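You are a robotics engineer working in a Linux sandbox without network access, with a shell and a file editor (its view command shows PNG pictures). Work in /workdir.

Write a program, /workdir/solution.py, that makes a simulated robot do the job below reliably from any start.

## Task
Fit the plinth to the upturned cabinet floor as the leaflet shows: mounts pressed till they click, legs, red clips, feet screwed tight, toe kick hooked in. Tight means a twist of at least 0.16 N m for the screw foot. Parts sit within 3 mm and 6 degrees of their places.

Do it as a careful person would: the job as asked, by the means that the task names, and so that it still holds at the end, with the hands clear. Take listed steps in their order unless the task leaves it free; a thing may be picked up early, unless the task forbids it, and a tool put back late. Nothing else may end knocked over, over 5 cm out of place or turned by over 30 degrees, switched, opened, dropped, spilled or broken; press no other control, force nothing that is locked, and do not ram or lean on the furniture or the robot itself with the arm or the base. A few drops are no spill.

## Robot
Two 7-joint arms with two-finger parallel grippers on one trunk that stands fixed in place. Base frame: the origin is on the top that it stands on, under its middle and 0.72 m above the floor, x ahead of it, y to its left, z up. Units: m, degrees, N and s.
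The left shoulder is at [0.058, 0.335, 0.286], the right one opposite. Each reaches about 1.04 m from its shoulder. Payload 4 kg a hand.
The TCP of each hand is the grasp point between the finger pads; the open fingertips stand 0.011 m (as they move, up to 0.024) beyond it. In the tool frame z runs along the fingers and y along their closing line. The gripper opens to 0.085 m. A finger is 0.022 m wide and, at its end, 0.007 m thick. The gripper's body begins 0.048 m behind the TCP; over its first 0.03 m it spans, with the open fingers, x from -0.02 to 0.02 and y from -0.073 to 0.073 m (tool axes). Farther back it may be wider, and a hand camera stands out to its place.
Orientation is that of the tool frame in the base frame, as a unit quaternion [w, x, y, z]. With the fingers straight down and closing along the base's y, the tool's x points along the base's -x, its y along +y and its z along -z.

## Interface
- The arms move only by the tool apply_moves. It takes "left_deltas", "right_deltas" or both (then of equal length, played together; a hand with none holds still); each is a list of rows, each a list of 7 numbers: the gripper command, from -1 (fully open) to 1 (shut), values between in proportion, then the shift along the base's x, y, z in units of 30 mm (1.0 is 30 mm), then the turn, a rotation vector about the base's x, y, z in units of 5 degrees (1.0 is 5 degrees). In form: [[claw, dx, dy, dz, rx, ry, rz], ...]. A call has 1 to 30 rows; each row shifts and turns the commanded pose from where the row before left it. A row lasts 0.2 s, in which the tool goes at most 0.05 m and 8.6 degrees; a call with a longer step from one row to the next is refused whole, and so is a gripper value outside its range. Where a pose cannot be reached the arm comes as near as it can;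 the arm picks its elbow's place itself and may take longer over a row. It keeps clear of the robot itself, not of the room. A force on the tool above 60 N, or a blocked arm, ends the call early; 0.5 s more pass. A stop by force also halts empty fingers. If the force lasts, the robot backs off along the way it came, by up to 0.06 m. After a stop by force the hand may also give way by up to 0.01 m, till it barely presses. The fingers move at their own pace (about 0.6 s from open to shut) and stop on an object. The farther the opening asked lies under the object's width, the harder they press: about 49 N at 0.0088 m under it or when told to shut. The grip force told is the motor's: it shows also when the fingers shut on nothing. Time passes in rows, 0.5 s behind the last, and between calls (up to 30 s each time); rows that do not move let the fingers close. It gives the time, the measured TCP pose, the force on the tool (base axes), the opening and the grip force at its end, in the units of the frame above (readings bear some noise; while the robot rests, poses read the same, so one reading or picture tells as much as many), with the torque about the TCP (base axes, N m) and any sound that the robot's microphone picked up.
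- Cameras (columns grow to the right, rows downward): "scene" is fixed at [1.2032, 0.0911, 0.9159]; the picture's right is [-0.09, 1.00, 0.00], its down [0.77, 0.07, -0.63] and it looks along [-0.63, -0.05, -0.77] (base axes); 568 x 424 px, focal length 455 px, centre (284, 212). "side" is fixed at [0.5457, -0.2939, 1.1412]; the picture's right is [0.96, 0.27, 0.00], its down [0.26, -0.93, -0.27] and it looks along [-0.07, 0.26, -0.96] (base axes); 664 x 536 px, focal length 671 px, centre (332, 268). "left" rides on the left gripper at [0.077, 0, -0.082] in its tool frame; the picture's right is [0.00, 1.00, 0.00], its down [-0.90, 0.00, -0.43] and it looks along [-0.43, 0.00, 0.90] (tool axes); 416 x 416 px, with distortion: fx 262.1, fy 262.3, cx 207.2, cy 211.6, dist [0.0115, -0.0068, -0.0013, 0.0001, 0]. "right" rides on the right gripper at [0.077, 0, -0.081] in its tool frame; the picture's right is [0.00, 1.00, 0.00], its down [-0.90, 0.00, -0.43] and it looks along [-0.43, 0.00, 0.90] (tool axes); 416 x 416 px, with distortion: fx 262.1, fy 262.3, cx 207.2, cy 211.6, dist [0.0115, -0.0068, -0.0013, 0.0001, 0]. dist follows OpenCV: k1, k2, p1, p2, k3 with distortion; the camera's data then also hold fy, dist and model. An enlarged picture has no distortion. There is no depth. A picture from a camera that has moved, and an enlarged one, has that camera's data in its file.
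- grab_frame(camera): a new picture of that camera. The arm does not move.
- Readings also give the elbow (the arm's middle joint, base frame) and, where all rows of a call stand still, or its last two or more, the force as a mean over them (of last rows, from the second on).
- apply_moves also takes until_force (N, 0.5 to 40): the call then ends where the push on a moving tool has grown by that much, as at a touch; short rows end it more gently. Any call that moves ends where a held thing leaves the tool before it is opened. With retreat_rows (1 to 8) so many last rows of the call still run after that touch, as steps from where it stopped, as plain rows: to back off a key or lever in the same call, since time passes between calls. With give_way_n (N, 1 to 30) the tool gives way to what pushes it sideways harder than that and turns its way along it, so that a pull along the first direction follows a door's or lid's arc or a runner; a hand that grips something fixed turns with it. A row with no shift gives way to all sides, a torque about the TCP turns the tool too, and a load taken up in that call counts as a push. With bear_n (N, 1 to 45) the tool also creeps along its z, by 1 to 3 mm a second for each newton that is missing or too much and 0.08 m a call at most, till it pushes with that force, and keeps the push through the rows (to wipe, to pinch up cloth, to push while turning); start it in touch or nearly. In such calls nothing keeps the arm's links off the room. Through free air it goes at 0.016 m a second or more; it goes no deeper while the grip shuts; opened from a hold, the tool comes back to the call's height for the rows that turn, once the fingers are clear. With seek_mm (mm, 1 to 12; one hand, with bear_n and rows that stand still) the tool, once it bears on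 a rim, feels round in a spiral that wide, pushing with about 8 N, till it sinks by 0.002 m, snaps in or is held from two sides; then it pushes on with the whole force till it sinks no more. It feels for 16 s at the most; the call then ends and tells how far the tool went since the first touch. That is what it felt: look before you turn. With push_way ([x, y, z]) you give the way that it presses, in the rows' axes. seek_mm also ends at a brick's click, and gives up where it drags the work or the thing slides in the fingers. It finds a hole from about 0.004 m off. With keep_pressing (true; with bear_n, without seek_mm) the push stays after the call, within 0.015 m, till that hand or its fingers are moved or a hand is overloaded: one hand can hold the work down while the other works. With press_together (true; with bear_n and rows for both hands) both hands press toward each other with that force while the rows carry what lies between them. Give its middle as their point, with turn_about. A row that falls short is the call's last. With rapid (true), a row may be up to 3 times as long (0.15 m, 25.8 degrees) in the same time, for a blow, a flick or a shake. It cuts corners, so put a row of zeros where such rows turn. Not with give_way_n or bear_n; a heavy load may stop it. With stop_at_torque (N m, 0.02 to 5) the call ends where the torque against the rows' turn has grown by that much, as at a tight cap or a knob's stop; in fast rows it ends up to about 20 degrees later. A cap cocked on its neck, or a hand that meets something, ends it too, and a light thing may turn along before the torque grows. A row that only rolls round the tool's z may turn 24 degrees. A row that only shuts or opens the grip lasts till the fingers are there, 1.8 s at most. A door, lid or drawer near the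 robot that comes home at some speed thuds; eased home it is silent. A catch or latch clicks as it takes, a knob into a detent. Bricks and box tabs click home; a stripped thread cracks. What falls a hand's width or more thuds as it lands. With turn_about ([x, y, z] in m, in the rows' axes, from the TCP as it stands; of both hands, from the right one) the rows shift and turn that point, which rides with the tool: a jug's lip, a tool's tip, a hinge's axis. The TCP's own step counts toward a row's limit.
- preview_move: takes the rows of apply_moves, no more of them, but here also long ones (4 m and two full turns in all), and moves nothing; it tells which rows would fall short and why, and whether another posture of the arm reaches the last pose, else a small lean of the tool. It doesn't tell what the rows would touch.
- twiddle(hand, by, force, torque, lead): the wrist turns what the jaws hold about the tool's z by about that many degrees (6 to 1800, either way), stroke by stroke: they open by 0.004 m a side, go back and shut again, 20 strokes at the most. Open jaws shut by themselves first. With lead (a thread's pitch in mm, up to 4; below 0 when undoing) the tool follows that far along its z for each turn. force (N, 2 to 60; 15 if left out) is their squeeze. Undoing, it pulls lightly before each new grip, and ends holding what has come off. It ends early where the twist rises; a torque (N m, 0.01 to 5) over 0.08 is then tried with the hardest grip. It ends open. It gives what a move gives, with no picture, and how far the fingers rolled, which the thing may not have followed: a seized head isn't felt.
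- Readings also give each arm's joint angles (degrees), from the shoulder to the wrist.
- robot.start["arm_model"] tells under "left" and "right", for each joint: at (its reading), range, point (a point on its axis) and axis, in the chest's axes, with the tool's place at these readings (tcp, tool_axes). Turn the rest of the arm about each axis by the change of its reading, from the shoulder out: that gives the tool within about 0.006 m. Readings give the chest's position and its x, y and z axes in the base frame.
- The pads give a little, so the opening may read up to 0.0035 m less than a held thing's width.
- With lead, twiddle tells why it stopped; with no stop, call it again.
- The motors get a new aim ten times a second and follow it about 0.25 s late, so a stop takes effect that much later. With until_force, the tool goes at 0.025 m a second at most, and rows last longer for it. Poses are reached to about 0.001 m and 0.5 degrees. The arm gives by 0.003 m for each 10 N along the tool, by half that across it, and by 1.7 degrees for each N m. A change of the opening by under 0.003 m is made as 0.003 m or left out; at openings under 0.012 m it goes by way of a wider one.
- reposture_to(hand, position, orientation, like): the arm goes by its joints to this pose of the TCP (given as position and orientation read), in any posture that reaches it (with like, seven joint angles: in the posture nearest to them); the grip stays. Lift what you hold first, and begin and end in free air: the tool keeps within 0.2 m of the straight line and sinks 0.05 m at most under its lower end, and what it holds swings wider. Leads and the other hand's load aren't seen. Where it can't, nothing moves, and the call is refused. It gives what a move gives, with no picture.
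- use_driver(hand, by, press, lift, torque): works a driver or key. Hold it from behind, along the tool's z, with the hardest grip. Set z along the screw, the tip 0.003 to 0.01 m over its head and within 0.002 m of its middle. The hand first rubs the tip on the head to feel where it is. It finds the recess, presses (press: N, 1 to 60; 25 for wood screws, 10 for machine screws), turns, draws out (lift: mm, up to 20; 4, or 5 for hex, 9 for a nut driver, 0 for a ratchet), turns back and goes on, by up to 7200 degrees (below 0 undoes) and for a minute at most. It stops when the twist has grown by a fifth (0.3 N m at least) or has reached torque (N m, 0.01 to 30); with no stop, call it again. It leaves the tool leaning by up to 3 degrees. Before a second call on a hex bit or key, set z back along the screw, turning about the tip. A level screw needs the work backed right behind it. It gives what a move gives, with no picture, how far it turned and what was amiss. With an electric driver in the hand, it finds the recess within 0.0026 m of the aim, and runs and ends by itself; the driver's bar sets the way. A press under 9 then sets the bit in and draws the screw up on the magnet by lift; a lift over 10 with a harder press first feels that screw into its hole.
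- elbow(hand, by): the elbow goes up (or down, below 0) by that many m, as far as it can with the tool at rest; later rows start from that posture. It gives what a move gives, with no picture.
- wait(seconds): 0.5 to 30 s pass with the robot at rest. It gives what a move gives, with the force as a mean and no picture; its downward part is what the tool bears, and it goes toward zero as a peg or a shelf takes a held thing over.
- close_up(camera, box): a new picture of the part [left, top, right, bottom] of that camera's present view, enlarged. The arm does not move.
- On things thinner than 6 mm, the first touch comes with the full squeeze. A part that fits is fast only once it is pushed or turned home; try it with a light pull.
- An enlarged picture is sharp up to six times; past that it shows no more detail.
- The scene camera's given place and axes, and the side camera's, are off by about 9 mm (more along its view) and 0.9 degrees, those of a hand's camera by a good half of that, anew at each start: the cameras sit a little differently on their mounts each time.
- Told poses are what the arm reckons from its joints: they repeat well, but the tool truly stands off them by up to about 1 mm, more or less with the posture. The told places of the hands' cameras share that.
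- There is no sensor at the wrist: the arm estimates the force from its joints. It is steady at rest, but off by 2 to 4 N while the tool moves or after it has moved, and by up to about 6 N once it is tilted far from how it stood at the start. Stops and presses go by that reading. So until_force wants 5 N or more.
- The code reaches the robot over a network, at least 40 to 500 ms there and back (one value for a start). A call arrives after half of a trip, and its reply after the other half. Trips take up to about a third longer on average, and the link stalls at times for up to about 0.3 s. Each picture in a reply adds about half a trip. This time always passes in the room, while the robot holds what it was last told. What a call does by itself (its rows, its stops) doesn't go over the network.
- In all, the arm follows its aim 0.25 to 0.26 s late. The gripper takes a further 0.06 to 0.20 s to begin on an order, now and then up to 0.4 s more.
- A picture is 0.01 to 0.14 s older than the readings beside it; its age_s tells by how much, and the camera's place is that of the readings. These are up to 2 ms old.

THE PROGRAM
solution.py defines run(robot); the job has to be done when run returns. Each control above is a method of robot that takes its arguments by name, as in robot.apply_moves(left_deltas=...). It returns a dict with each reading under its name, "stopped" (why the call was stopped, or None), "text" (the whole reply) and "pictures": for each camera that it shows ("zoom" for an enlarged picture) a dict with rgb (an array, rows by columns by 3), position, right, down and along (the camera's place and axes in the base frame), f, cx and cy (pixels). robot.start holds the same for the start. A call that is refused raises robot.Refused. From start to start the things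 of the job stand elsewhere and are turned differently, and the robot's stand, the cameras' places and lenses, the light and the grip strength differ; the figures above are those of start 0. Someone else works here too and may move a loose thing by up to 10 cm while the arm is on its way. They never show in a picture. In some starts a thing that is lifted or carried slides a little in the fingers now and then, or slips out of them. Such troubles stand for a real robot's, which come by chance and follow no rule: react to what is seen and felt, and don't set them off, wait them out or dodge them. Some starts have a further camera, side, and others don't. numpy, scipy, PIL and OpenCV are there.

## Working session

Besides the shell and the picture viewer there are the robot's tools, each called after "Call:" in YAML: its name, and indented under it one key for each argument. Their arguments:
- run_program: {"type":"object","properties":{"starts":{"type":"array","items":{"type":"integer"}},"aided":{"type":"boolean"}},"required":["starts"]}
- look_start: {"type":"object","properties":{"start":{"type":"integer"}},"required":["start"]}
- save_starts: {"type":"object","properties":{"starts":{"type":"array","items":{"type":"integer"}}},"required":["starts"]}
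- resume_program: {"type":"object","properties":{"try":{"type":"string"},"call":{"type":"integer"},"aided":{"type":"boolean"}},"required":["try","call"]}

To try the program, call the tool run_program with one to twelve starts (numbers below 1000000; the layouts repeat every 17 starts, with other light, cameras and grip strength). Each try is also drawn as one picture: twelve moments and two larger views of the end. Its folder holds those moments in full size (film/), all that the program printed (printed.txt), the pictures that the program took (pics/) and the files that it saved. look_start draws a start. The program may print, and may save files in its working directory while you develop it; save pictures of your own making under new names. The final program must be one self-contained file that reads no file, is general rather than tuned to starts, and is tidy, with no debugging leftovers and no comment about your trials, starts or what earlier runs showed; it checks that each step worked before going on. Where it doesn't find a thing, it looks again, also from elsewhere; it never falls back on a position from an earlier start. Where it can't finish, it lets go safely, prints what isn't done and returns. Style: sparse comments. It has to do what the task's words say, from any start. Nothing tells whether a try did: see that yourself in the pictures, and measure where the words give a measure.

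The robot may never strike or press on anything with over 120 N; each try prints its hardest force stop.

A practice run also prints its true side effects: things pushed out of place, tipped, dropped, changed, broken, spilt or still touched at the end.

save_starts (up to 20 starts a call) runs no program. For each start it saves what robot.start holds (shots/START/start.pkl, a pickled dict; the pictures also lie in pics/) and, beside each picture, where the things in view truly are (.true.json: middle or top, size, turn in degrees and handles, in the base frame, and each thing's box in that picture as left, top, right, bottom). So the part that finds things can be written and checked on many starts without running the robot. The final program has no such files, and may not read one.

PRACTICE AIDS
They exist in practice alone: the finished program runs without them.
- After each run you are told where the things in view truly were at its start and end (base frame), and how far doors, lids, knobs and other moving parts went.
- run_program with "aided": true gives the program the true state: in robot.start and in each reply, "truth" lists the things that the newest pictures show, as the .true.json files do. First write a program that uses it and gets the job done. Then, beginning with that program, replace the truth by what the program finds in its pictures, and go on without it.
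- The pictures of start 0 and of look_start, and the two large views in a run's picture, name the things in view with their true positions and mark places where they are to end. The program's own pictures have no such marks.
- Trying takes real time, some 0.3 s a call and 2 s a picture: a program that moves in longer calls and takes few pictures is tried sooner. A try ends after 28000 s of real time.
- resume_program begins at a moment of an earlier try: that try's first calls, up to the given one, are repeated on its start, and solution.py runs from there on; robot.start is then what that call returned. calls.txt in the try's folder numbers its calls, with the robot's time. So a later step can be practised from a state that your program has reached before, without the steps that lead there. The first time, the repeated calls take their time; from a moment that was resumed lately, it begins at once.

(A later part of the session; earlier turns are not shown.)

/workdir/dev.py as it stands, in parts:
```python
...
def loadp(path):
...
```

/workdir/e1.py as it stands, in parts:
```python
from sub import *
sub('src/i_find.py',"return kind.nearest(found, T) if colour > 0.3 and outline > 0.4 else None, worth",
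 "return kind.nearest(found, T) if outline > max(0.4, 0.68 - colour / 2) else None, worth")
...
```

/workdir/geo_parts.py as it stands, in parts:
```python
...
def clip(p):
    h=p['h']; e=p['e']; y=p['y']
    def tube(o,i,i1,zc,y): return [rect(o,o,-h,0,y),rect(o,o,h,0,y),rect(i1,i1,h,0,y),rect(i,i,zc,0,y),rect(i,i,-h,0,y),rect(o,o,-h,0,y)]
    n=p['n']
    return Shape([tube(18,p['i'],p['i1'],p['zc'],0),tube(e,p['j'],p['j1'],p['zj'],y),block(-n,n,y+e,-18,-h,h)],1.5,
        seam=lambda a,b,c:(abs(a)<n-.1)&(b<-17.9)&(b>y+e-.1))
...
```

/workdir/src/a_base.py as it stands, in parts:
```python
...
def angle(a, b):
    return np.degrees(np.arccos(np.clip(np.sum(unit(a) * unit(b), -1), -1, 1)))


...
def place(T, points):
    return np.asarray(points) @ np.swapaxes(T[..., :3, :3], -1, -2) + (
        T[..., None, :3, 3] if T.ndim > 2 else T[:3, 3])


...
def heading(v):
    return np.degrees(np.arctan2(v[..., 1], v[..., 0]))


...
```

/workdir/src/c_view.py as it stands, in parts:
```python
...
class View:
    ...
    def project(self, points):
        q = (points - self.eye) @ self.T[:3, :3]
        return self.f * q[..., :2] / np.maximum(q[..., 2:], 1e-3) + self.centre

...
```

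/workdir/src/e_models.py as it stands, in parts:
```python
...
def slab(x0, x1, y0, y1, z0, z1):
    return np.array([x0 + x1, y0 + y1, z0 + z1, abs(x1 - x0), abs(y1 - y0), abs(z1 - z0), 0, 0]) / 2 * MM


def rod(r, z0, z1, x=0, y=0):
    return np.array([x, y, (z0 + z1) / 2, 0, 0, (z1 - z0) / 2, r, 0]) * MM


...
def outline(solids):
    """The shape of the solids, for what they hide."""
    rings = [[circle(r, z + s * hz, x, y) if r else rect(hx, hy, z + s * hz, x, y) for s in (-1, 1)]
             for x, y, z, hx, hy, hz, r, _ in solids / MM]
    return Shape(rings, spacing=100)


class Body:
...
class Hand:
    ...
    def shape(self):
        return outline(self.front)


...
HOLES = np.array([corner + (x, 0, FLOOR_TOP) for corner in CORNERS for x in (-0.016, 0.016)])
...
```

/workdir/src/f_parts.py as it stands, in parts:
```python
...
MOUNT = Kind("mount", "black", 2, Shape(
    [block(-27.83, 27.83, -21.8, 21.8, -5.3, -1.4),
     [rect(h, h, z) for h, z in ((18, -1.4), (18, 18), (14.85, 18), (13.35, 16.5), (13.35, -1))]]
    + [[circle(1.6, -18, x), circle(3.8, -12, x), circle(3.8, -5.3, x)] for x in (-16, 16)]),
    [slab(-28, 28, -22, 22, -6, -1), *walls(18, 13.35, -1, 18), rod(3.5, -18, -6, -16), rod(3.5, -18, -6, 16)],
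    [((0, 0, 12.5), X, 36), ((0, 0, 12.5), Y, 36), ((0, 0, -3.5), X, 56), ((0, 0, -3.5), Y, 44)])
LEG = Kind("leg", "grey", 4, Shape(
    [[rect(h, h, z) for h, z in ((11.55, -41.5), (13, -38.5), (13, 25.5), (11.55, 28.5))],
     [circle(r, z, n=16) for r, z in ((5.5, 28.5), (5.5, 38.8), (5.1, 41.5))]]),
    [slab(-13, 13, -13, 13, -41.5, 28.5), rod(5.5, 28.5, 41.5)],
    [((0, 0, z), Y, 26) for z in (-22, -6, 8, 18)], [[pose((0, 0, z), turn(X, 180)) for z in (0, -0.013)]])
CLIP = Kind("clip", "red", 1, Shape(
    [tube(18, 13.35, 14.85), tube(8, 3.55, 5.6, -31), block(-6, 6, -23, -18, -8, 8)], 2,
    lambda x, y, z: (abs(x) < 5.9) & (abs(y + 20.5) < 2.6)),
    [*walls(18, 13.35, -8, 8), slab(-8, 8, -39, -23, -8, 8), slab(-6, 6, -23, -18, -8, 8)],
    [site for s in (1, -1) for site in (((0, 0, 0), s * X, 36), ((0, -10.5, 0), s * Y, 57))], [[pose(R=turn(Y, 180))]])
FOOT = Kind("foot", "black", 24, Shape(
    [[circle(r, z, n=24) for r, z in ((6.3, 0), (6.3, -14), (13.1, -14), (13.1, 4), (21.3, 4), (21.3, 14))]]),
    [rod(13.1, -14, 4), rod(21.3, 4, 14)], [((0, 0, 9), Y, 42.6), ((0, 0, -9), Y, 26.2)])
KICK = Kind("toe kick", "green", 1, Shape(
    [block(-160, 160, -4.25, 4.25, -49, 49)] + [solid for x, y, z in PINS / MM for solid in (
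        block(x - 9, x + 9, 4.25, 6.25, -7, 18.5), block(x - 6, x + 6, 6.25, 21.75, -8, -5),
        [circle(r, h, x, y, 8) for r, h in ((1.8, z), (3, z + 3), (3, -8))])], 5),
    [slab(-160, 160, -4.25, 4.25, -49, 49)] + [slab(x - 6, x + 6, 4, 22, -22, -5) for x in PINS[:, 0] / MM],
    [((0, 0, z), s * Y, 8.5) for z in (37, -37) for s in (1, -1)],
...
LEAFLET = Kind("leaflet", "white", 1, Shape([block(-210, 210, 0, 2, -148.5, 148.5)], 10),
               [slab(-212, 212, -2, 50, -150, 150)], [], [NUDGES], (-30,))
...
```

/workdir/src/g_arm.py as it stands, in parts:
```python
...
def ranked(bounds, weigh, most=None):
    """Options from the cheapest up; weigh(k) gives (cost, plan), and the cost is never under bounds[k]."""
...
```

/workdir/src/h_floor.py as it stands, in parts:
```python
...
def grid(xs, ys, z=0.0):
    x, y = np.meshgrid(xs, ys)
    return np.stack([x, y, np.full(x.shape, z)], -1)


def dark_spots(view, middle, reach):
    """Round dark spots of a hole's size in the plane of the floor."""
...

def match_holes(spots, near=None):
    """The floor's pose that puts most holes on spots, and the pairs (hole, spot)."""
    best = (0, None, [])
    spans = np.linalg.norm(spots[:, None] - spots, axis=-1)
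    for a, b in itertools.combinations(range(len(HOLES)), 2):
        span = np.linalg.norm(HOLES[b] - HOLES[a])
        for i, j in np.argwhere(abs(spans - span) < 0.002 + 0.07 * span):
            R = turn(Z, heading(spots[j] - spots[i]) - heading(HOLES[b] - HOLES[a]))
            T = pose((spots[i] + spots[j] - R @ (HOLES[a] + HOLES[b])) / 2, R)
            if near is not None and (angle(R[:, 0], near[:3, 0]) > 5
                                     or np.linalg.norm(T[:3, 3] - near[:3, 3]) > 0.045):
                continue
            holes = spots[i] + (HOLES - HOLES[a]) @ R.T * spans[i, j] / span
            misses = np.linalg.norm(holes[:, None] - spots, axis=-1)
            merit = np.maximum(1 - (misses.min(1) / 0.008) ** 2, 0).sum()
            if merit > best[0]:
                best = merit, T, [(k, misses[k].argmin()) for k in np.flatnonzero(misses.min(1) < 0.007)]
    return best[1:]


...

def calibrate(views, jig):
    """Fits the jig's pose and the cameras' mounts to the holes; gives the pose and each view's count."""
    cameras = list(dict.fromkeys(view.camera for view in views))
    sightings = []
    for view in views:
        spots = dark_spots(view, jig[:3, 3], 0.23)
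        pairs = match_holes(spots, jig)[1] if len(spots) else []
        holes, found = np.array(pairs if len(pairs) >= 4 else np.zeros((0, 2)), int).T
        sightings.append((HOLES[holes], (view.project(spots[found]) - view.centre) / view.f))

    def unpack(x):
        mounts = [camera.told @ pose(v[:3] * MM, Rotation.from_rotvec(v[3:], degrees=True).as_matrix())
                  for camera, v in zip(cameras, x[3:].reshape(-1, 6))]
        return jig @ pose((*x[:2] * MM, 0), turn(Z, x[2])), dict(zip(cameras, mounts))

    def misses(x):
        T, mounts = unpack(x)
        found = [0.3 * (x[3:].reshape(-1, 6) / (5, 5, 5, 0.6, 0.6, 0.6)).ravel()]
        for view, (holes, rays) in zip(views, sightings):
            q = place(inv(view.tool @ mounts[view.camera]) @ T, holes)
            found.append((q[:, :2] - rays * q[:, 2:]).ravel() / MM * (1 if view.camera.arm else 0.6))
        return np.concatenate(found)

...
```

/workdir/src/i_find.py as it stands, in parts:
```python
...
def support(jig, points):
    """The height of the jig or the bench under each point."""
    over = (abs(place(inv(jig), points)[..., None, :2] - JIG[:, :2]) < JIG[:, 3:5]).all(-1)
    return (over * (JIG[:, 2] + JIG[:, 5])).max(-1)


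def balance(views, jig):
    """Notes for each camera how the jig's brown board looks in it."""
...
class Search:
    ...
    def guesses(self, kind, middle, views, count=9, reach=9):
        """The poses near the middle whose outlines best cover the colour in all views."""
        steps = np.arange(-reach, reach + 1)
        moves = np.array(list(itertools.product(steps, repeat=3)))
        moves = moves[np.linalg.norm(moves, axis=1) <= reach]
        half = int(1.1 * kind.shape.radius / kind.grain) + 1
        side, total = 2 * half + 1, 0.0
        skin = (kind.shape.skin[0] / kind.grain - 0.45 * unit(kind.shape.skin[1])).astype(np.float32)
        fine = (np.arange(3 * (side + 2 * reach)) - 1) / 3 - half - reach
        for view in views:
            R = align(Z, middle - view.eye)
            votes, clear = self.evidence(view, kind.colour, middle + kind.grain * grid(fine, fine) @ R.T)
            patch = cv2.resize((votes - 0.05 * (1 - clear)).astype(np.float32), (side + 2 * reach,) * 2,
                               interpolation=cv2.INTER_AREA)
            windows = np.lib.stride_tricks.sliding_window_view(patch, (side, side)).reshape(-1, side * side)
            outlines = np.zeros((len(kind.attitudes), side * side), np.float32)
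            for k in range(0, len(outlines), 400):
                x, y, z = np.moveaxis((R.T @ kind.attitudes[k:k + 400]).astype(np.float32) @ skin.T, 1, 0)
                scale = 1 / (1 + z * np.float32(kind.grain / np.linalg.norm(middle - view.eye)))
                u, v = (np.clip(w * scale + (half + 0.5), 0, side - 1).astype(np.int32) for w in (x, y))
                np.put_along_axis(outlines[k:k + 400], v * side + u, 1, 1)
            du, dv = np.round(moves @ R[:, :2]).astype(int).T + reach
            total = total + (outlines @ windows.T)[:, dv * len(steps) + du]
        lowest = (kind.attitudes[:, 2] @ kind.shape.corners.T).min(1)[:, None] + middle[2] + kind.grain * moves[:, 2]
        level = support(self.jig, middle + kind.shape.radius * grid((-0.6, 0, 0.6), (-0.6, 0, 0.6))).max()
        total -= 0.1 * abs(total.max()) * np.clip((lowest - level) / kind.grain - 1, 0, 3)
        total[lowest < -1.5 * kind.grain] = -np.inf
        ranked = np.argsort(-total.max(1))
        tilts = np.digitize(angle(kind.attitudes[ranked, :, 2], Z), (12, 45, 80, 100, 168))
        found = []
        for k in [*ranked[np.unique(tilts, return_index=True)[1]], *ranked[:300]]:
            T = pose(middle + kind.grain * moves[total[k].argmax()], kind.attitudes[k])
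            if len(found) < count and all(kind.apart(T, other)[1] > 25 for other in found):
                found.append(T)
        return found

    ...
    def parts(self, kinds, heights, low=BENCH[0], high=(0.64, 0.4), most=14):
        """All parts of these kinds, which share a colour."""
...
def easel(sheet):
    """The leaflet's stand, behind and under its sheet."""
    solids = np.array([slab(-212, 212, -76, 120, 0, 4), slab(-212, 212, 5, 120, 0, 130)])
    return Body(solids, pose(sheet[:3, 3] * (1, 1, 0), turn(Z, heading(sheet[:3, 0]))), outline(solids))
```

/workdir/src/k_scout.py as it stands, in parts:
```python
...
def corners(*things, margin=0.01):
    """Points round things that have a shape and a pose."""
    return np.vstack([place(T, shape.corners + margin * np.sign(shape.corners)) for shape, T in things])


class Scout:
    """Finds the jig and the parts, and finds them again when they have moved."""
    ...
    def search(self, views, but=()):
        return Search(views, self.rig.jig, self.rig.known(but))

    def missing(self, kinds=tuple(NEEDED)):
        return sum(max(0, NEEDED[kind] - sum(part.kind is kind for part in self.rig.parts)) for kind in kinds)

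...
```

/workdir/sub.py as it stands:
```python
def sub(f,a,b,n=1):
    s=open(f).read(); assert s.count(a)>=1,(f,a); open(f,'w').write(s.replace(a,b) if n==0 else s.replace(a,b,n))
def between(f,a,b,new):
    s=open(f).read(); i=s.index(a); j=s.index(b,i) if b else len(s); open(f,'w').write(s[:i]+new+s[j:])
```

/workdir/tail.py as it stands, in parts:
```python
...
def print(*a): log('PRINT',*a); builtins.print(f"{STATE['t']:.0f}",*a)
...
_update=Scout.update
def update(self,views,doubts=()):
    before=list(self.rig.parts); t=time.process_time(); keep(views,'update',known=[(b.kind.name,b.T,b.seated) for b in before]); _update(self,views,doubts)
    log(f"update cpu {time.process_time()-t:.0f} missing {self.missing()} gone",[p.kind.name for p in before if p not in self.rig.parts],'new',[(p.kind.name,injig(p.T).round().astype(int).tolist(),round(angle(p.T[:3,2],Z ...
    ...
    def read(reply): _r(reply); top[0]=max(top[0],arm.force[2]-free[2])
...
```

View /workdir/v/a.png

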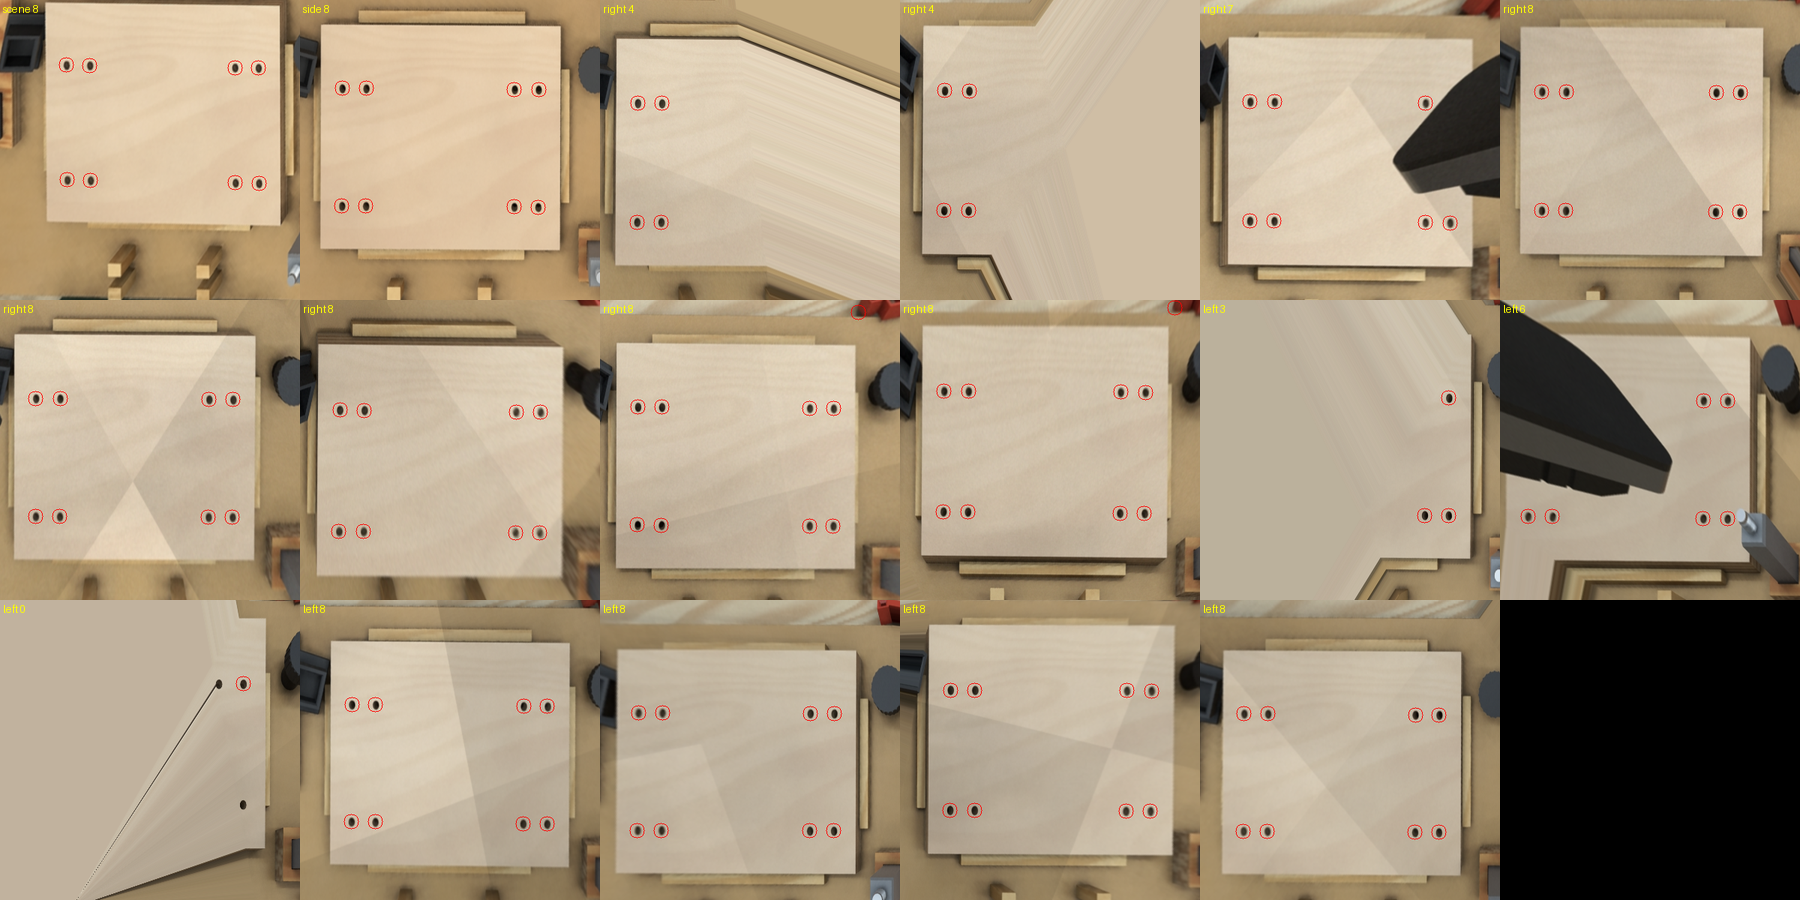

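```bash
cd /workdir && cat > e3.py <<'EOF'
from sub import *
f='src/h_floor.py'
sub(f,"def match_holes(spots, near=None):","def match_holes(spots, near=None, slack=0.0):")
sub(f,"np.linalg.norm(T[:3, 3] - near[:3, 3]) > 0.045","np.linalg.norm(T[:3, 3] - near[:3, 3]) > slack")
between(f,"def calibrate(","    def unpack",'''def calibrate(views, jig):
    """Fits the jig's pose and the cameras' mounts to the holes; gives the pose and each view's count."""
    return adjust(views, adjust(views, jig, 0.09, 6)[0], 0.015, 3)


def adjust(views, jig, slack, fewest):
    cameras = list(dict.fromkeys(view.camera for view in views))
    sightings = []
    for view in views:
        spots = dark_spots(view, jig[:3, 3], 0.17 + slack)
        pairs = match_holes(spots, jig, slack)[1] if len(spots) else []
        holes, found = np.array(pairs if len(pairs) >= fewest else np.zeros((0, 2)), int).T
        sightings.append((HOLES[holes], (view.project(spots[found]) - view.centre) / view.f))

''')
f='src/i_find.py'
between(f,"        lowest = (kind.attitudes","        ranked =",'''        level = support(self.jig, middle + kind.shape.radius * grid((-0.6, 0, 0.6), (-0.6, 0, 0.6))).max()
        lowest = (kind.attitudes[:, 2] @ kind.shape.corners.T).min(1)[:, None] + middle[2] + kind.grain * steps
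        aloft = np.where(lowest < -1.5 * kind.grain, np.inf, np.clip((lowest - level) / kind.grain - 1, 0, 3))
        total -= (0.1 * (abs(total.max()) + 1e-9) * aloft).astype(np.float32)[:, moves[:, 2] + reach]
''')
sub(f,"            total = total + (outlines @ windows.T)[:, dv * len(steps) + du]","            total += (outlines @ windows.T)[:, dv * len(steps) + du]")
sub(f,"side, total = 2 * half + 1, 0.0","side, total = 2 * half + 1, np.zeros((len(kind.attitudes), len(moves)), np.float32)")
sub(f,"        ranked = np.argsort(-total.max(1))\n        tilts = np.digitize(angle(kind.attitudes[ranked, :, 2], Z)","        order = np.argsort(-total.max(1))\n        tilts = np.digitize(angle(kind.attitudes[order, :, 2], Z)")
sub(f,"[*ranked[np.unique(tilts, return_index=True)[1]], *ranked[:300]]","[*order[np.unique(tilts, return_index=True)[1]], *order[:300]]")
EOF
python3 e3.py && cat > t16.py <<'EOF'
# offline: calibrate + find all from a run's survey pickle
from dev import *
import resource
KN={'leg mount':MOUNT,'square plinth leg':LEG,'toe kick clip':CLIP,'screw foot':FOOT,'toe kick':KICK}
CEN={CLIP:(0,-.0105,0),KICK:(0,.0087,0)}
def rss(): return resource.getrusage(0).ru_maxrss//1024
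class R:
    arms=[]
    def known(s,but=()): return [b for b in s.fixtures+[s.mast]+s.columns+s.parts if b.shape and b not in but]
def do(run):
    f=sorted(glob.glob(f'runs/{run}/p*_update.pkl'))[0]; D=loadp(f); vs=D['views']; t0=time.time()
    for v in vs: v.camera.mount=v.camera.told; v.T=v.tool@v.camera.told
    J0=next(j for j in map(find_floor,vs) if j is not None)
    J,counts=calibrate(vs,J0); print(run,'first',J0[:2,3],'jig',J[:2,3],round(heading(J[:3,0]),2),counts,'rss',rss())
    rig=R(); rig.jig=J; rig.parts=[]; rig.fixtures=[]
    mast=np.array([rod(48,0,70),rod(32,70,90),slab(-102,69,-26,26,84,112),rod(22,110,1200)]); rig.mast=Body(mast,shape=outline(mast))
    rig.columns=[Body(c,shape=outline(c)) for c in (np.array([rod(50,0,335,60,y)]) for y in (330,-330))]
    balance(vs,J); sc=Scout(rig); sh=sc.search(vs).parts((LEAFLET,),(0.1,),most=1)
    if sh: rig.fixtures=[Body(sh[0].solids,sh[0].T,LEAFLET.shape),easel(sh[0].T)]
    sc.update(vs)
    tr=eval(open(f'runs/{run}/truth0.txt').read()) if 0 else D['truth']
    errs=[]
    for p in rig.parts:
        c=place(p.T,CEN.get(p.kind,(0,0,0))); ts=[t for t in tr if KN.get(t['name']) is p.kind]
        t=min(ts,key=lambda t:np.linalg.norm(c-t['centre'])) if ts else None
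        errs.append(f"{p.kind.name[0]}{np.linalg.norm(c-t['centre'])*1e3:.1f}/{angle(p.T[:3,2],Z)-t['tilt']:.0f}" if t else p.kind.name[0]+'?')
    print('  leaflet',len(sh),'missing',sc.missing(),' '.join(errs),f'cpu {time.time()-t0:.0f} rss',rss(),flush=True)
if __name__=='__main__':
    for run in sys.argv[1:]: do(run)
EOF
export OMP_NUM_THREADS=1 OPENBLAS_NUM_THREADS=1; (python3 t16.py 017_start35 017_start34 017_start46 & python3 t16.py 017_start49 017_start43; wait)
```

```text
017_start49 first [0.5419 0.0063] jig [ 0.4983 -0.0108] 45.02 [8, 4, 5, 7, 8, 8, 8, 8, 8, 0, 5, 0, 8, 8, 7, 8] rss 253
  leaflet 1 missing 0 t10.9/180 m0.6/0 m0.6/1 m0.2/0 f0.8/1 f0.4/1 f0.6/1 m0.5/-1 f0.5/1 c0.7/0 c0.3/0 l0.9/0 l0.5/0 l0.5/0 l0.5/0 cpu 58 rss 529
017_start35 first [ 0.543 -0.013] jig [ 0.4984 -0.0104] 45.01 [8, 8, 4, 4, 7, 8, 8, 8, 8, 8, 3, 6, 0, 8, 8, 8, 8] rss 262
  leaflet 1 missing 0 t0.4/0 m0.6/0 m0.2/0 m0.7/1 m0.4/0 f0.7/0 f0.3/1 f0.6/1 f0.3/-0 c0.8/-0 c0.6/0 l0.8/-0 l0.5/0 l0.8/0 l0.3/0 cpu 61 rss 563
017_start43 first [ 0.475 -0.026] jig [ 0.4976 -0.01  ] 45.21 [8, 8, 0, 4, 6, 8, 8, 3, 7, 4, 8, 8] rss 529
  leaflet 1 missing 0 t1.2/1 m0.8/0 m0.8/0 m0.4/2 m0.9/0 f3.0/4 f1.0/-0 f2.8/2 f0.5/-0 c1.9/0 c5.1/1 l1.8/-0 l2.1/-0 l4.8/2 l1.2/0 cpu 60 rss 529
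017_start34 first [ 0.5202 -0.0261] jig [ 0.4985 -0.011 ] 45.01 [8, 8, 4, 6, 5, 8, 8, 3, 6, 4, 8, 8] rss 563
  leaflet 1 missing 0 t0.4/0 m1.0/0 m1.3/0 m0.4/0 m0.5/0 f0.5/1 f0.5/1 f0.9/1 f0.3/1 c0.4/0 c0.3/-0 l0.5/-0 l0.5/0 l0.7/0 l0.8/0 cpu 57 rss 563
017_start46 first [0.5657 0.0281] jig [0.5603 0.045 ] 89.97 [8, 8, 4, 8, 8, 8, 8, 3, 8, 4, 8, 8] rss 563
  leaflet 1 missing 0 t1.2/0 m0.7/0 m0.4/0 m0.6/1 m0.6/0 f0.4/0 f0.7/0 f0.6/2 f1.2/-0 c0.6/1 c1.0/0 l0.6/0 l0.7/0 l0.4/0 l0.6/0 cpu 59 rss 563
```

```bash
cd /workdir && grep -n "slipped" -B26 -A12 runs/017_start46/mycalls.txt | cut -c1-330 | head -70; ls runs/017_start67 | head
```

```text
195-[281s #174]    apply_moves right {} p [-115.2   65.    60.6] F [ 0.3 -0.2  0.4] w 36.1 q [30. 43.  1. 93. -1. 44. 31.]  
196-[281s #174]   press True 36 N
197-[282s #175]    apply_moves right {} p [-115.3   65.    60.5] F [ 0.3 -0.6  0. ] w 47.5 q [30. 43.  1. 93. -1. 44. 31.]  
198-[284s #176]    apply_moves right {} p [-115.2   64.6   81.3] F [ 0.3 -0.7 -1.2] w 47.5 q [30. 41.  1. 92. -1. 47. 31.]  
199-[286s #177]    apply_moves right {} p [-115.3   64.5  142. ] F [-0.1 -0.9 -2. ] w 47.5 q [30. 36.  1. 89. -1. 55. 31.]  
200-[286s #178]    close_up  {'camera': 'right'}  
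201-[286s #178]   confirm mount ok col 1.00 out 0.96 w 1.0 moved [ 0.8 -0.1 -0.1] [-0.  -0.1  0.1] err [-0.  -0.1 -0.1] tilt 0.1/0 yaw 0.1
202-[288s #179]    wait  {}  
203-[288s #179] == real 531 cpu 68 rss 836
204-[292s #180]    reposture_to right {} p [-501.7  -72.6  117.2] F [-0.3 -1.2 -0.1] w 47.5 q [-18.  55.  -1.  56.  13.  79.  47.]  
205-[293s #181]    wait  {}  
206-[294s #182]    apply_moves right {} p [-500.9  -72.7  117.1] F [-0.5 -1.   0.2] w 53.6 q [-18.  55.  -1.  57.  13.  79.  47.]  
207-[294s #183]    close_up  {'camera': 'right'}  
208-[294s #183]   confirm mount ok col 0.98 out 0.95 w 1.0 moved [-0.1 -0.1  0. ] [-0.2 -0.3 -0.1] err [0.4 0.1 0.1] tilt 30.2/30 yaw 0.0
209-[294s #183] seize right mount at [-471.8  -61.5   16.1] tilt 15 grasp tilt 15 width 36
210-[296s #184]    apply_moves right {} p [-499.6  -71.7  111.9] F [ 0.5 -1.2  0.2] w 53.6 q [-18.  54.  -1.  58.  13.  78.  47.]  
211-[300s #185]    apply_moves right {'until_force': 10} p [-480.8  -64.5   40. ] F [-0.9 -0.6  0.9] w 53.6 q [-17.  58.  -1.  65.  14.  67.  46.]  
212-[302s #186]    apply_moves right {} p [-481.2  -64.6   40.5] F [-1.4 -1.   0.9] w 36.1 q [-17.  58.  -1.  65.  14.  67.  46.]  
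213-[306s #187]    apply_moves right {'until_force': 30} p [-481.8  -63.9  120.6] F [-1.  -1.8 -2.1] w 36.1 q [-16.  52.  -2.  62.  14.  76.  48.]  
214-[306s #188]    close_up  {'camera': 'right'}  
215-[306s #188]   inspect mount ok col 0.96 out 0.95 w 0.7 moved [-0.  -0.1  0.5] [ 0.4  0.1 -0. ] err [ 0.3 -0.7  0.6] tilt 30.5/30 yaw 0.1
216-[308s #189]    wait  {}  
217-[308s #189] == real 550 cpu 69 rss 836
218-[310s #190]    reposture_to right {} p [-281.9  -48.3  220.4] F [-0.3 -1.3 -0.5] w 36.1 q [ 7. 40. -0. 65.  4. 78. 53.]  
219-[312s #191]    reposture_to right {} p [-177.8  -67.1  190.6] F [-3.1  7.3 -1.4] w 0.0 q [18. 45.  1. 61. -0. 74. 53.] stopped (right hand): the held thing left the tool; the commanded pose is now the measured one {'heard': 'thud'}
220-[312s #191] NOTE reposture_to right stopped (right hand): the held thing left the tool; the commanded pose is now the measured one {'heard': 'thud'}
221:[312s #191] PRINT Trying again: the mount slipped out of the right hand.
222-[314s #192]    wait  {}  {'heard': 'thud, thud'}
223-[314s #192] NOTE wait None None {'heard': 'thud, thud'}
224-[314s #192] == real 557 cpu 69 rss 836
225-[314s #192] lose right
226-[315s #193]    apply_moves right {} p [-187.   -69.5  191.6] F [ 0.1 -0.9 -0.6] w 47.1 q [18. 45.  0. 61. -1. 74. 53.]  
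227-[318s #194]    apply_moves right {} p [-196.   -71.4  252.8] F [-0.1 -0.3 -1.6] w 47.5 q [18. 43. -0. 53. -1. 84. 53.]  
228-[318s #194] rescan [-185.5  -66.8  166. ]
229-[320s #195]    reposture_to right {} p [-186.8  -79.7  317.7] F [-0.9 -1.4 -1. ] w 47.1 q [20. 42. -0. 43. -3. 92. 50.]  
230-[321s #196]    wait  {}  
231-[322s #197]    apply_moves right {} p [-186.9  -79.9  317.5] F [-0.9 -1.4 -1. ] w 85.1 q [20. 42. -0. 43. -3. 92. 50.]  
232-[322s #198]    close_up  {'camera': 'right'}  
233-[322s #199]    close_up  {'camera': 'right'}  
calls.txt
film
film.png
log.txt
mycalls.txt
p0116_update.pkl
pics
printed.txt
solution.py
```

View /workdir/runs/017_start46/film.png

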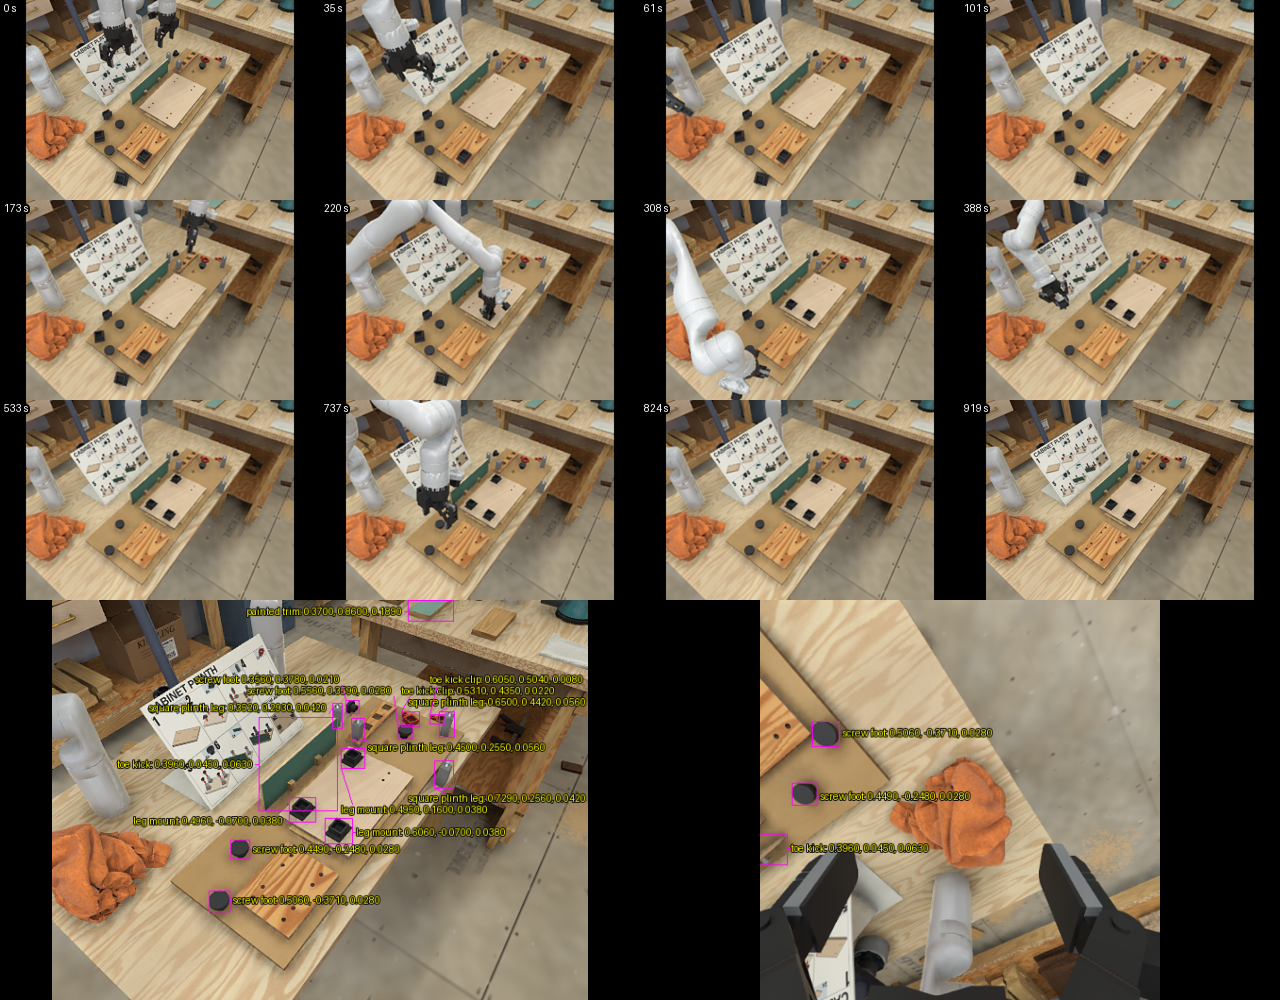

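```bash
cd /workdir && ls runs/017_start46/film | head -20; sed -n '/PRINT Trying/,$p' runs/017_start46/log.txt | cut -c1-250 | head -30; sed -n 188,195p runs/017_start46/calls.txt
```

```text
00_0s.png
01_35s.png
02_61s.png
03_101s.png
04_173s.png
05_220s.png
06_308s.png
07_388s.png
08_533s.png
09_737s.png
10_824s.png
11_919s.png
[312s #191] PRINT Trying again: the mount slipped out of the right hand.
[314s #192] NOTE wait None None {'heard': 'thud, thud'}
[314s #192] == real 557 cpu 69 rss 836
[314s #192] lose right
[318s #194] rescan [-185.5  -66.8  166. ]
[345s #233]   update mount NONE col -1.00 out 0.06 w 4.4 moved [ 1.6  1.8 -6.2] [13.3  7.1 -4.9] err [ 22.6 -68.7 121.7] tilt 29.2/0 yaw -40.2
[345s #233] update cpu 5 missing 1 gone ['mount'] new []
[367s #234] == real 615 cpu 77 rss 836
[374s #238]   confirm mount ok col 1.00 out 0.91 w 1.0 moved [-0.4  0.5  0.5] [ 0.3  0.7 -0.7] err [-0.5  0.9  0.4] tilt 31.5/31 yaw -0.2
[374s #238] seize left mount at [-284.3  204.5   23.4] tilt 20 grasp tilt 15 width 36
[386s #243]   inspect mount ok col 1.00 out 0.81 w 0.8 moved [-0.4  0.4  0.7] [-0.2  0.7  0.8] err [-0.7  0.9  0.3] tilt 30.7/31 yaw 1.0
[388s #244] == real 640 cpu 78 rss 836
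[394s #247] insert left mount at [115.  65.  38.] tilt 14
[394s #248]   inspect mount ok col 0.99 out 0.92 w 0.8 moved [-0.2  0.3  0.1] [ 0.1 -0.3 -0.2] err [-0.5 -0.9  1.3] tilt 0.5/0 yaw 0.6
[394s #248]   aim [-0.5 -1.   0. ] [0. 0. 0.]
[404s #252]   contact 2.4  [0.2 0.1]
[412s #257]   press True 29 N
[417s #261]   confirm mount ok col 1.00 out 0.90 w 1.0 moved [-0.6 -1.1  0.3] [ 0.2 -0.2 -0.3] err [-0.2 -1.   0.3] tilt 0.3/0 yaw -0.4
[419s #262] == real 683 cpu 78 rss 836
[419s #262] rescan [  0. -30.   0.]
[454s #303] update cpu 5 missing 1 gone [] new []
[454s #303] rescan [  0. 220.   0.]
[501s #341] update cpu 5 missing 1 gone [] new []
[501s #341] rescan [-240.  -30.    0.]
[557s #381] update cpu 4 missing 1 gone [] new []
[557s #381] rescan [240. -30.   0.]
[605s #419] update cpu 5 missing 1 gone [] new []
[605s #419] rescan [-240.  220.    0.]
[654s #457] update cpu 4 missing 1 gone [] new []
[654s #457] rescan [240. 220.   0.]
188 306.3 s close_up
189 308.0 s wait
190 310.3 s reposture_to
191 312.2 s reposture_to
192 313.7 s wait
193 315.2 s apply_moves
194 317.5 s apply_moves
195 319.5 s reposture_to
```

```bash
cd /workdir && grep -n "REFUSED" -B5 -A3 runs/017_start40/mycalls.txt | grep -v "== real" | cut -c1-210 | head -60
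```

```text
689-[1338s #524]    close_up  {'camera': 'left'}  
690-[1338s #524]   inspect foot ok col 1.00 out 0.95 w 0.5 moved [ 1.2  0.1 -0.6] [ 0.1  0.2 -0. ] err [ 1.1 -0.2 -1. ] tilt 179.7/180 yaw 0.0
691-[1340s #525]    wait  {}  
693-[1340s #525] hand_over left
694:[1340s #526] REFUSED reposture_to reposture_to was refused: it found no way there; nothing moved
695-[1340s #526] PRINT Trying again: reposture_to was refused: it found no way there; nothing moved.
696-[1342s #527]    wait  {}  
--
718-[1380s #544]    close_up  {'camera': 'right'}  
719-[1380s #544]   inspect foot ok col 0.19 out 0.73 w 0.8 moved [ 0.2  0.1 -0. ] [ 0.9 -0.6 -1. ] err [0.8 0.3 0.9] tilt 73.7/73 yaw 0.0
720-[1382s #545]    wait  {}  
722-[1383s #546]    reposture_to right {} p [-40.5  -5.  224.9] F [-2.3 -1.2  5.6] w 42.4 q [ -1.  38.   1. 126.  98.  69.  67.]  
723:[1383s #547] REFUSED reposture_to reposture_to was refused: it found no way there; nothing moved
724-[1383s #547] PRINT Trying again: reposture_to was refused: it found no way there; nothing moved.
725-[1384s #548]    wait  {}  
727:[1384s #549] REFUSED reposture_to reposture_to was refused: it found no way there; nothing moved
728-[1384s #549] PRINT Trying again: reposture_to was refused: it found no way there; nothing moved.
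729-[1386s #550]    wait  {}  
731:[1386s #551] REFUSED reposture_to reposture_to was refused: it found no way there; nothing moved
732-[1386s #551] PRINT Trying again: reposture_to was refused: it found no way there; nothing moved.
733-[1387s #552]    wait  {}  
735:[1387s #553] REFUSED reposture_to reposture_to was refused: it found no way there; nothing moved
736-[1387s #553] PRINT Trying again: reposture_to was refused: it found no way there; nothing moved.
737-[1388s #554]    wait  {}  
```

```bash
cd /workdir && grep -n "missed the clip" -B14 runs/017_start34/mycalls.txt | cut -c1-260; grep -n "REFUSED" -B8 -A2 runs/017_start34/mycalls.txt | grep -v "== real" | cut -c1-210 | head -24;  grep -n "REFUSED" -A12 runs/017_start34/mycalls.txt | grep -v "== real" | cut -c1-210 | tail -14
```

```text
473-[679s #367]   confirm clip ok col 0.94 out 0.93 w 0.2 moved [ 0.2 -0.   0. ] [-0.  -0.1 -0.1] err [-0.8  0.1  0.1] tilt 0.1/0 yaw -0.1
474-[681s #368]    wait  {}  
475-[681s #368] == real 1039 cpu 102 rss 823
476-[686s #369]    reposture_to left {} p [455.5  12.3 107.1] F [-2.1 -0.1 -1.5] w 46.8 q [-1. 61.  2. 44. -1. 60. -0.]  
477-[687s #370]    wait  {}  
478-[688s #371]    apply_moves left {} p [455.6  12.4 107.6] F [-2.2 -0.1 -2.1] w 85.2 q [-1. 61.  2. 44. -1. 60. -0.]  
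479-[688s #372]    close_up  {'camera': 'left'}  
480-[688s #372]   confirm clip ok col 0.86 out 0.65 w 1.0 moved [0.2 0.1 0.5] [0.1 0.4 0. ] err [ 0.4 -0.   0.7] tilt 0.6/0 yaw 0.0
481-[688s #372] seize left clip at [482.    1.1   8.7] tilt 14 grasp tilt 15 width 57
482-[690s #373]    apply_moves left {} p [457.   11.4 103.6] F [-1.9 -0.8 -1. ] w 85.2 q [-1. 62.  1. 42. -1. 61. -0.]  
483-[694s #374]    apply_moves left {'until_force': 10} p [469.5  -1.9  30.9] F [-5.6 -1.9 -1.7] w 85.2 q [-1. 70.  2. 38. -2. 58. -0.]  
484-[696s #375]    apply_moves left {} p [469.5  -2.6  30.9] F [-2.9 -0.1 -2. ] w 0.0 q [-1. 70.  2. 38. -1. 58. -0.]  
485-[698s #376]    apply_moves left {} p [470.   -2.1  31.2] F [-3.3 -0.3 -2.1] w 85.2 q [-1. 70.  2. 38. -1. 58. -0.]  
486-[699s #377]    apply_moves left {} p [454.4  13.4 108.5] F [-4.3 -1.1 -1.6] w 85.2 q [-2. 61.  2. 44. -1. 60. -0.]  
487:[699s #377] PRINT Trying again: the left hand missed the clip.
536-[757s #420]    apply_moves left {'until_force': 10} p [553.5  35.9  24.6] F [-4.5 -3.1 -1.1] w 75.2 q [  6.  70.  19.  46. 132. -47.  60.]  
537-[759s #421]    apply_moves left {} p [553.7  35.9  24.5] F [-4.3 -2.9 -0.4] w 57.2 q [  6.  70.  19.  47. 132. -47.  60.]  
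538-[763s #422]    apply_moves left {'until_force': 30} p [554.5  35.5 104.4] F [-4.3 -1.1 -2.7] w 56.8 q [  5.  65.  22.  44. 134. -54.  56.]  
539-[763s #423]    close_up  {'camera': 'left'}  
540-[763s #423]   inspect clip ok col 0.42 out 0.96 w 0.8 moved [0.1 0.  0.8] [-0.4 -0.5  0.1] err [ 0.3 -0.5  0.2] tilt 0.3/0 yaw 0.2
541-[765s #424]    wait  {}  
543-[769s #425]    reposture_to left {} p [217.8  81.7 225.3] F [-2.6 -1.6 -0.3] w 56.8 q [-11.  20.   2. 106. 162. -26.  29.]  
544:[769s #426] REFUSED reposture_to reposture_to was refused: it found no way there; nothing moved
545-[769s #426] PRINT Trying again: reposture_to was refused: it found no way there; nothing moved.
546-[771s #427]    wait  {}  
548:[771s #428] REFUSED reposture_to reposture_to was refused: it found no way there; nothing moved
549-[771s #428] PRINT Trying again: reposture_to was refused: it found no way there; nothing moved.
550-[772s #429]    wait  {}  
552:[772s #430] REFUSED reposture_to reposture_to was refused: it found no way there; nothing moved
553-[772s #430] PRINT Trying again: reposture_to was refused: it found no way there; nothing moved.
554-[774s #431]    wait  {}  
556:[774s #432] REFUSED reposture_to reposture_to was refused: it found no way there; nothing moved
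557-[774s #432] PRINT Trying again: reposture_to was refused: it found no way there; nothing moved.
558-[776s #433]    wait  {}  
560:[776s #434] REFUSED reposture_to reposture_to was refused: it found no way there; nothing moved
561-[776s #434] PRINT Trying again: reposture_to was refused: it found no way there; nothing moved.
562-[778s #435]    wait  {}  
564:[778s #436] REFUSED reposture_to reposture_to was refused: it found no way there; nothing moved
565-[778s #436] PRINT Trying again: reposture_to was refused: it found no way there; nothing moved.
569-[780s #438] PRINT Trying again: reposture_to was refused: it found no way there; nothing moved.
570-[782s #439]    wait  {}  
572:[782s #440] REFUSED reposture_to reposture_to was refused: it found no way there; nothing moved
573-[782s #440] PRINT Trying again: reposture_to was refused: it found no way there; nothing moved.
574-[784s #441]    wait  {}  
576-[787s #442]    reposture_to left {} p [ 60.8 -11.  182.9] F [-1.   0.  -2.5] w 56.8 q [-24.  29.   0. 100. 149. -31.  59.]  
577-[789s #443]    reposture_to left {} p [-17.2 -57.6 100.7] F [-2.4 -1.5 -0.4] w 56.8 q [-30.  42.  -0.  96. 134. -29.  83.]  
578-[790s #444]    wait  {}  
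579-[790s #444] set_down left
580-[790s #445]    close_up  {'camera': 'left'}  
581-[790s #445]   inspect clip ok col 0.24 out 0.95 w 0.8 moved [ 0.1  0.  -0. ] [0.  0.1 0.2] err [ 0.1 -0.1 -0.1] tilt 0.1/0 yaw 0.4
582-[792s #446]    apply_moves left {} p [ -4.4 -36.2  76.4] F [-2.3 -3.7 -1. ] w 56.8 q [-25.  43.  -4. 100. 131. -25.  90.]  
583-[796s #447]    apply_moves left {'until_force': 8} p [ -4.5 -36.9  56.5] F [-1.8 -2.7 -0.5] w 56.8 q [-23.  45.  -7. 100. 130. -22.  93.] stopped in row 15 (left hand): the force on the tool changed by as m
584-[796s #447]   contact 0.2  [ 0.4 -0.6]
```

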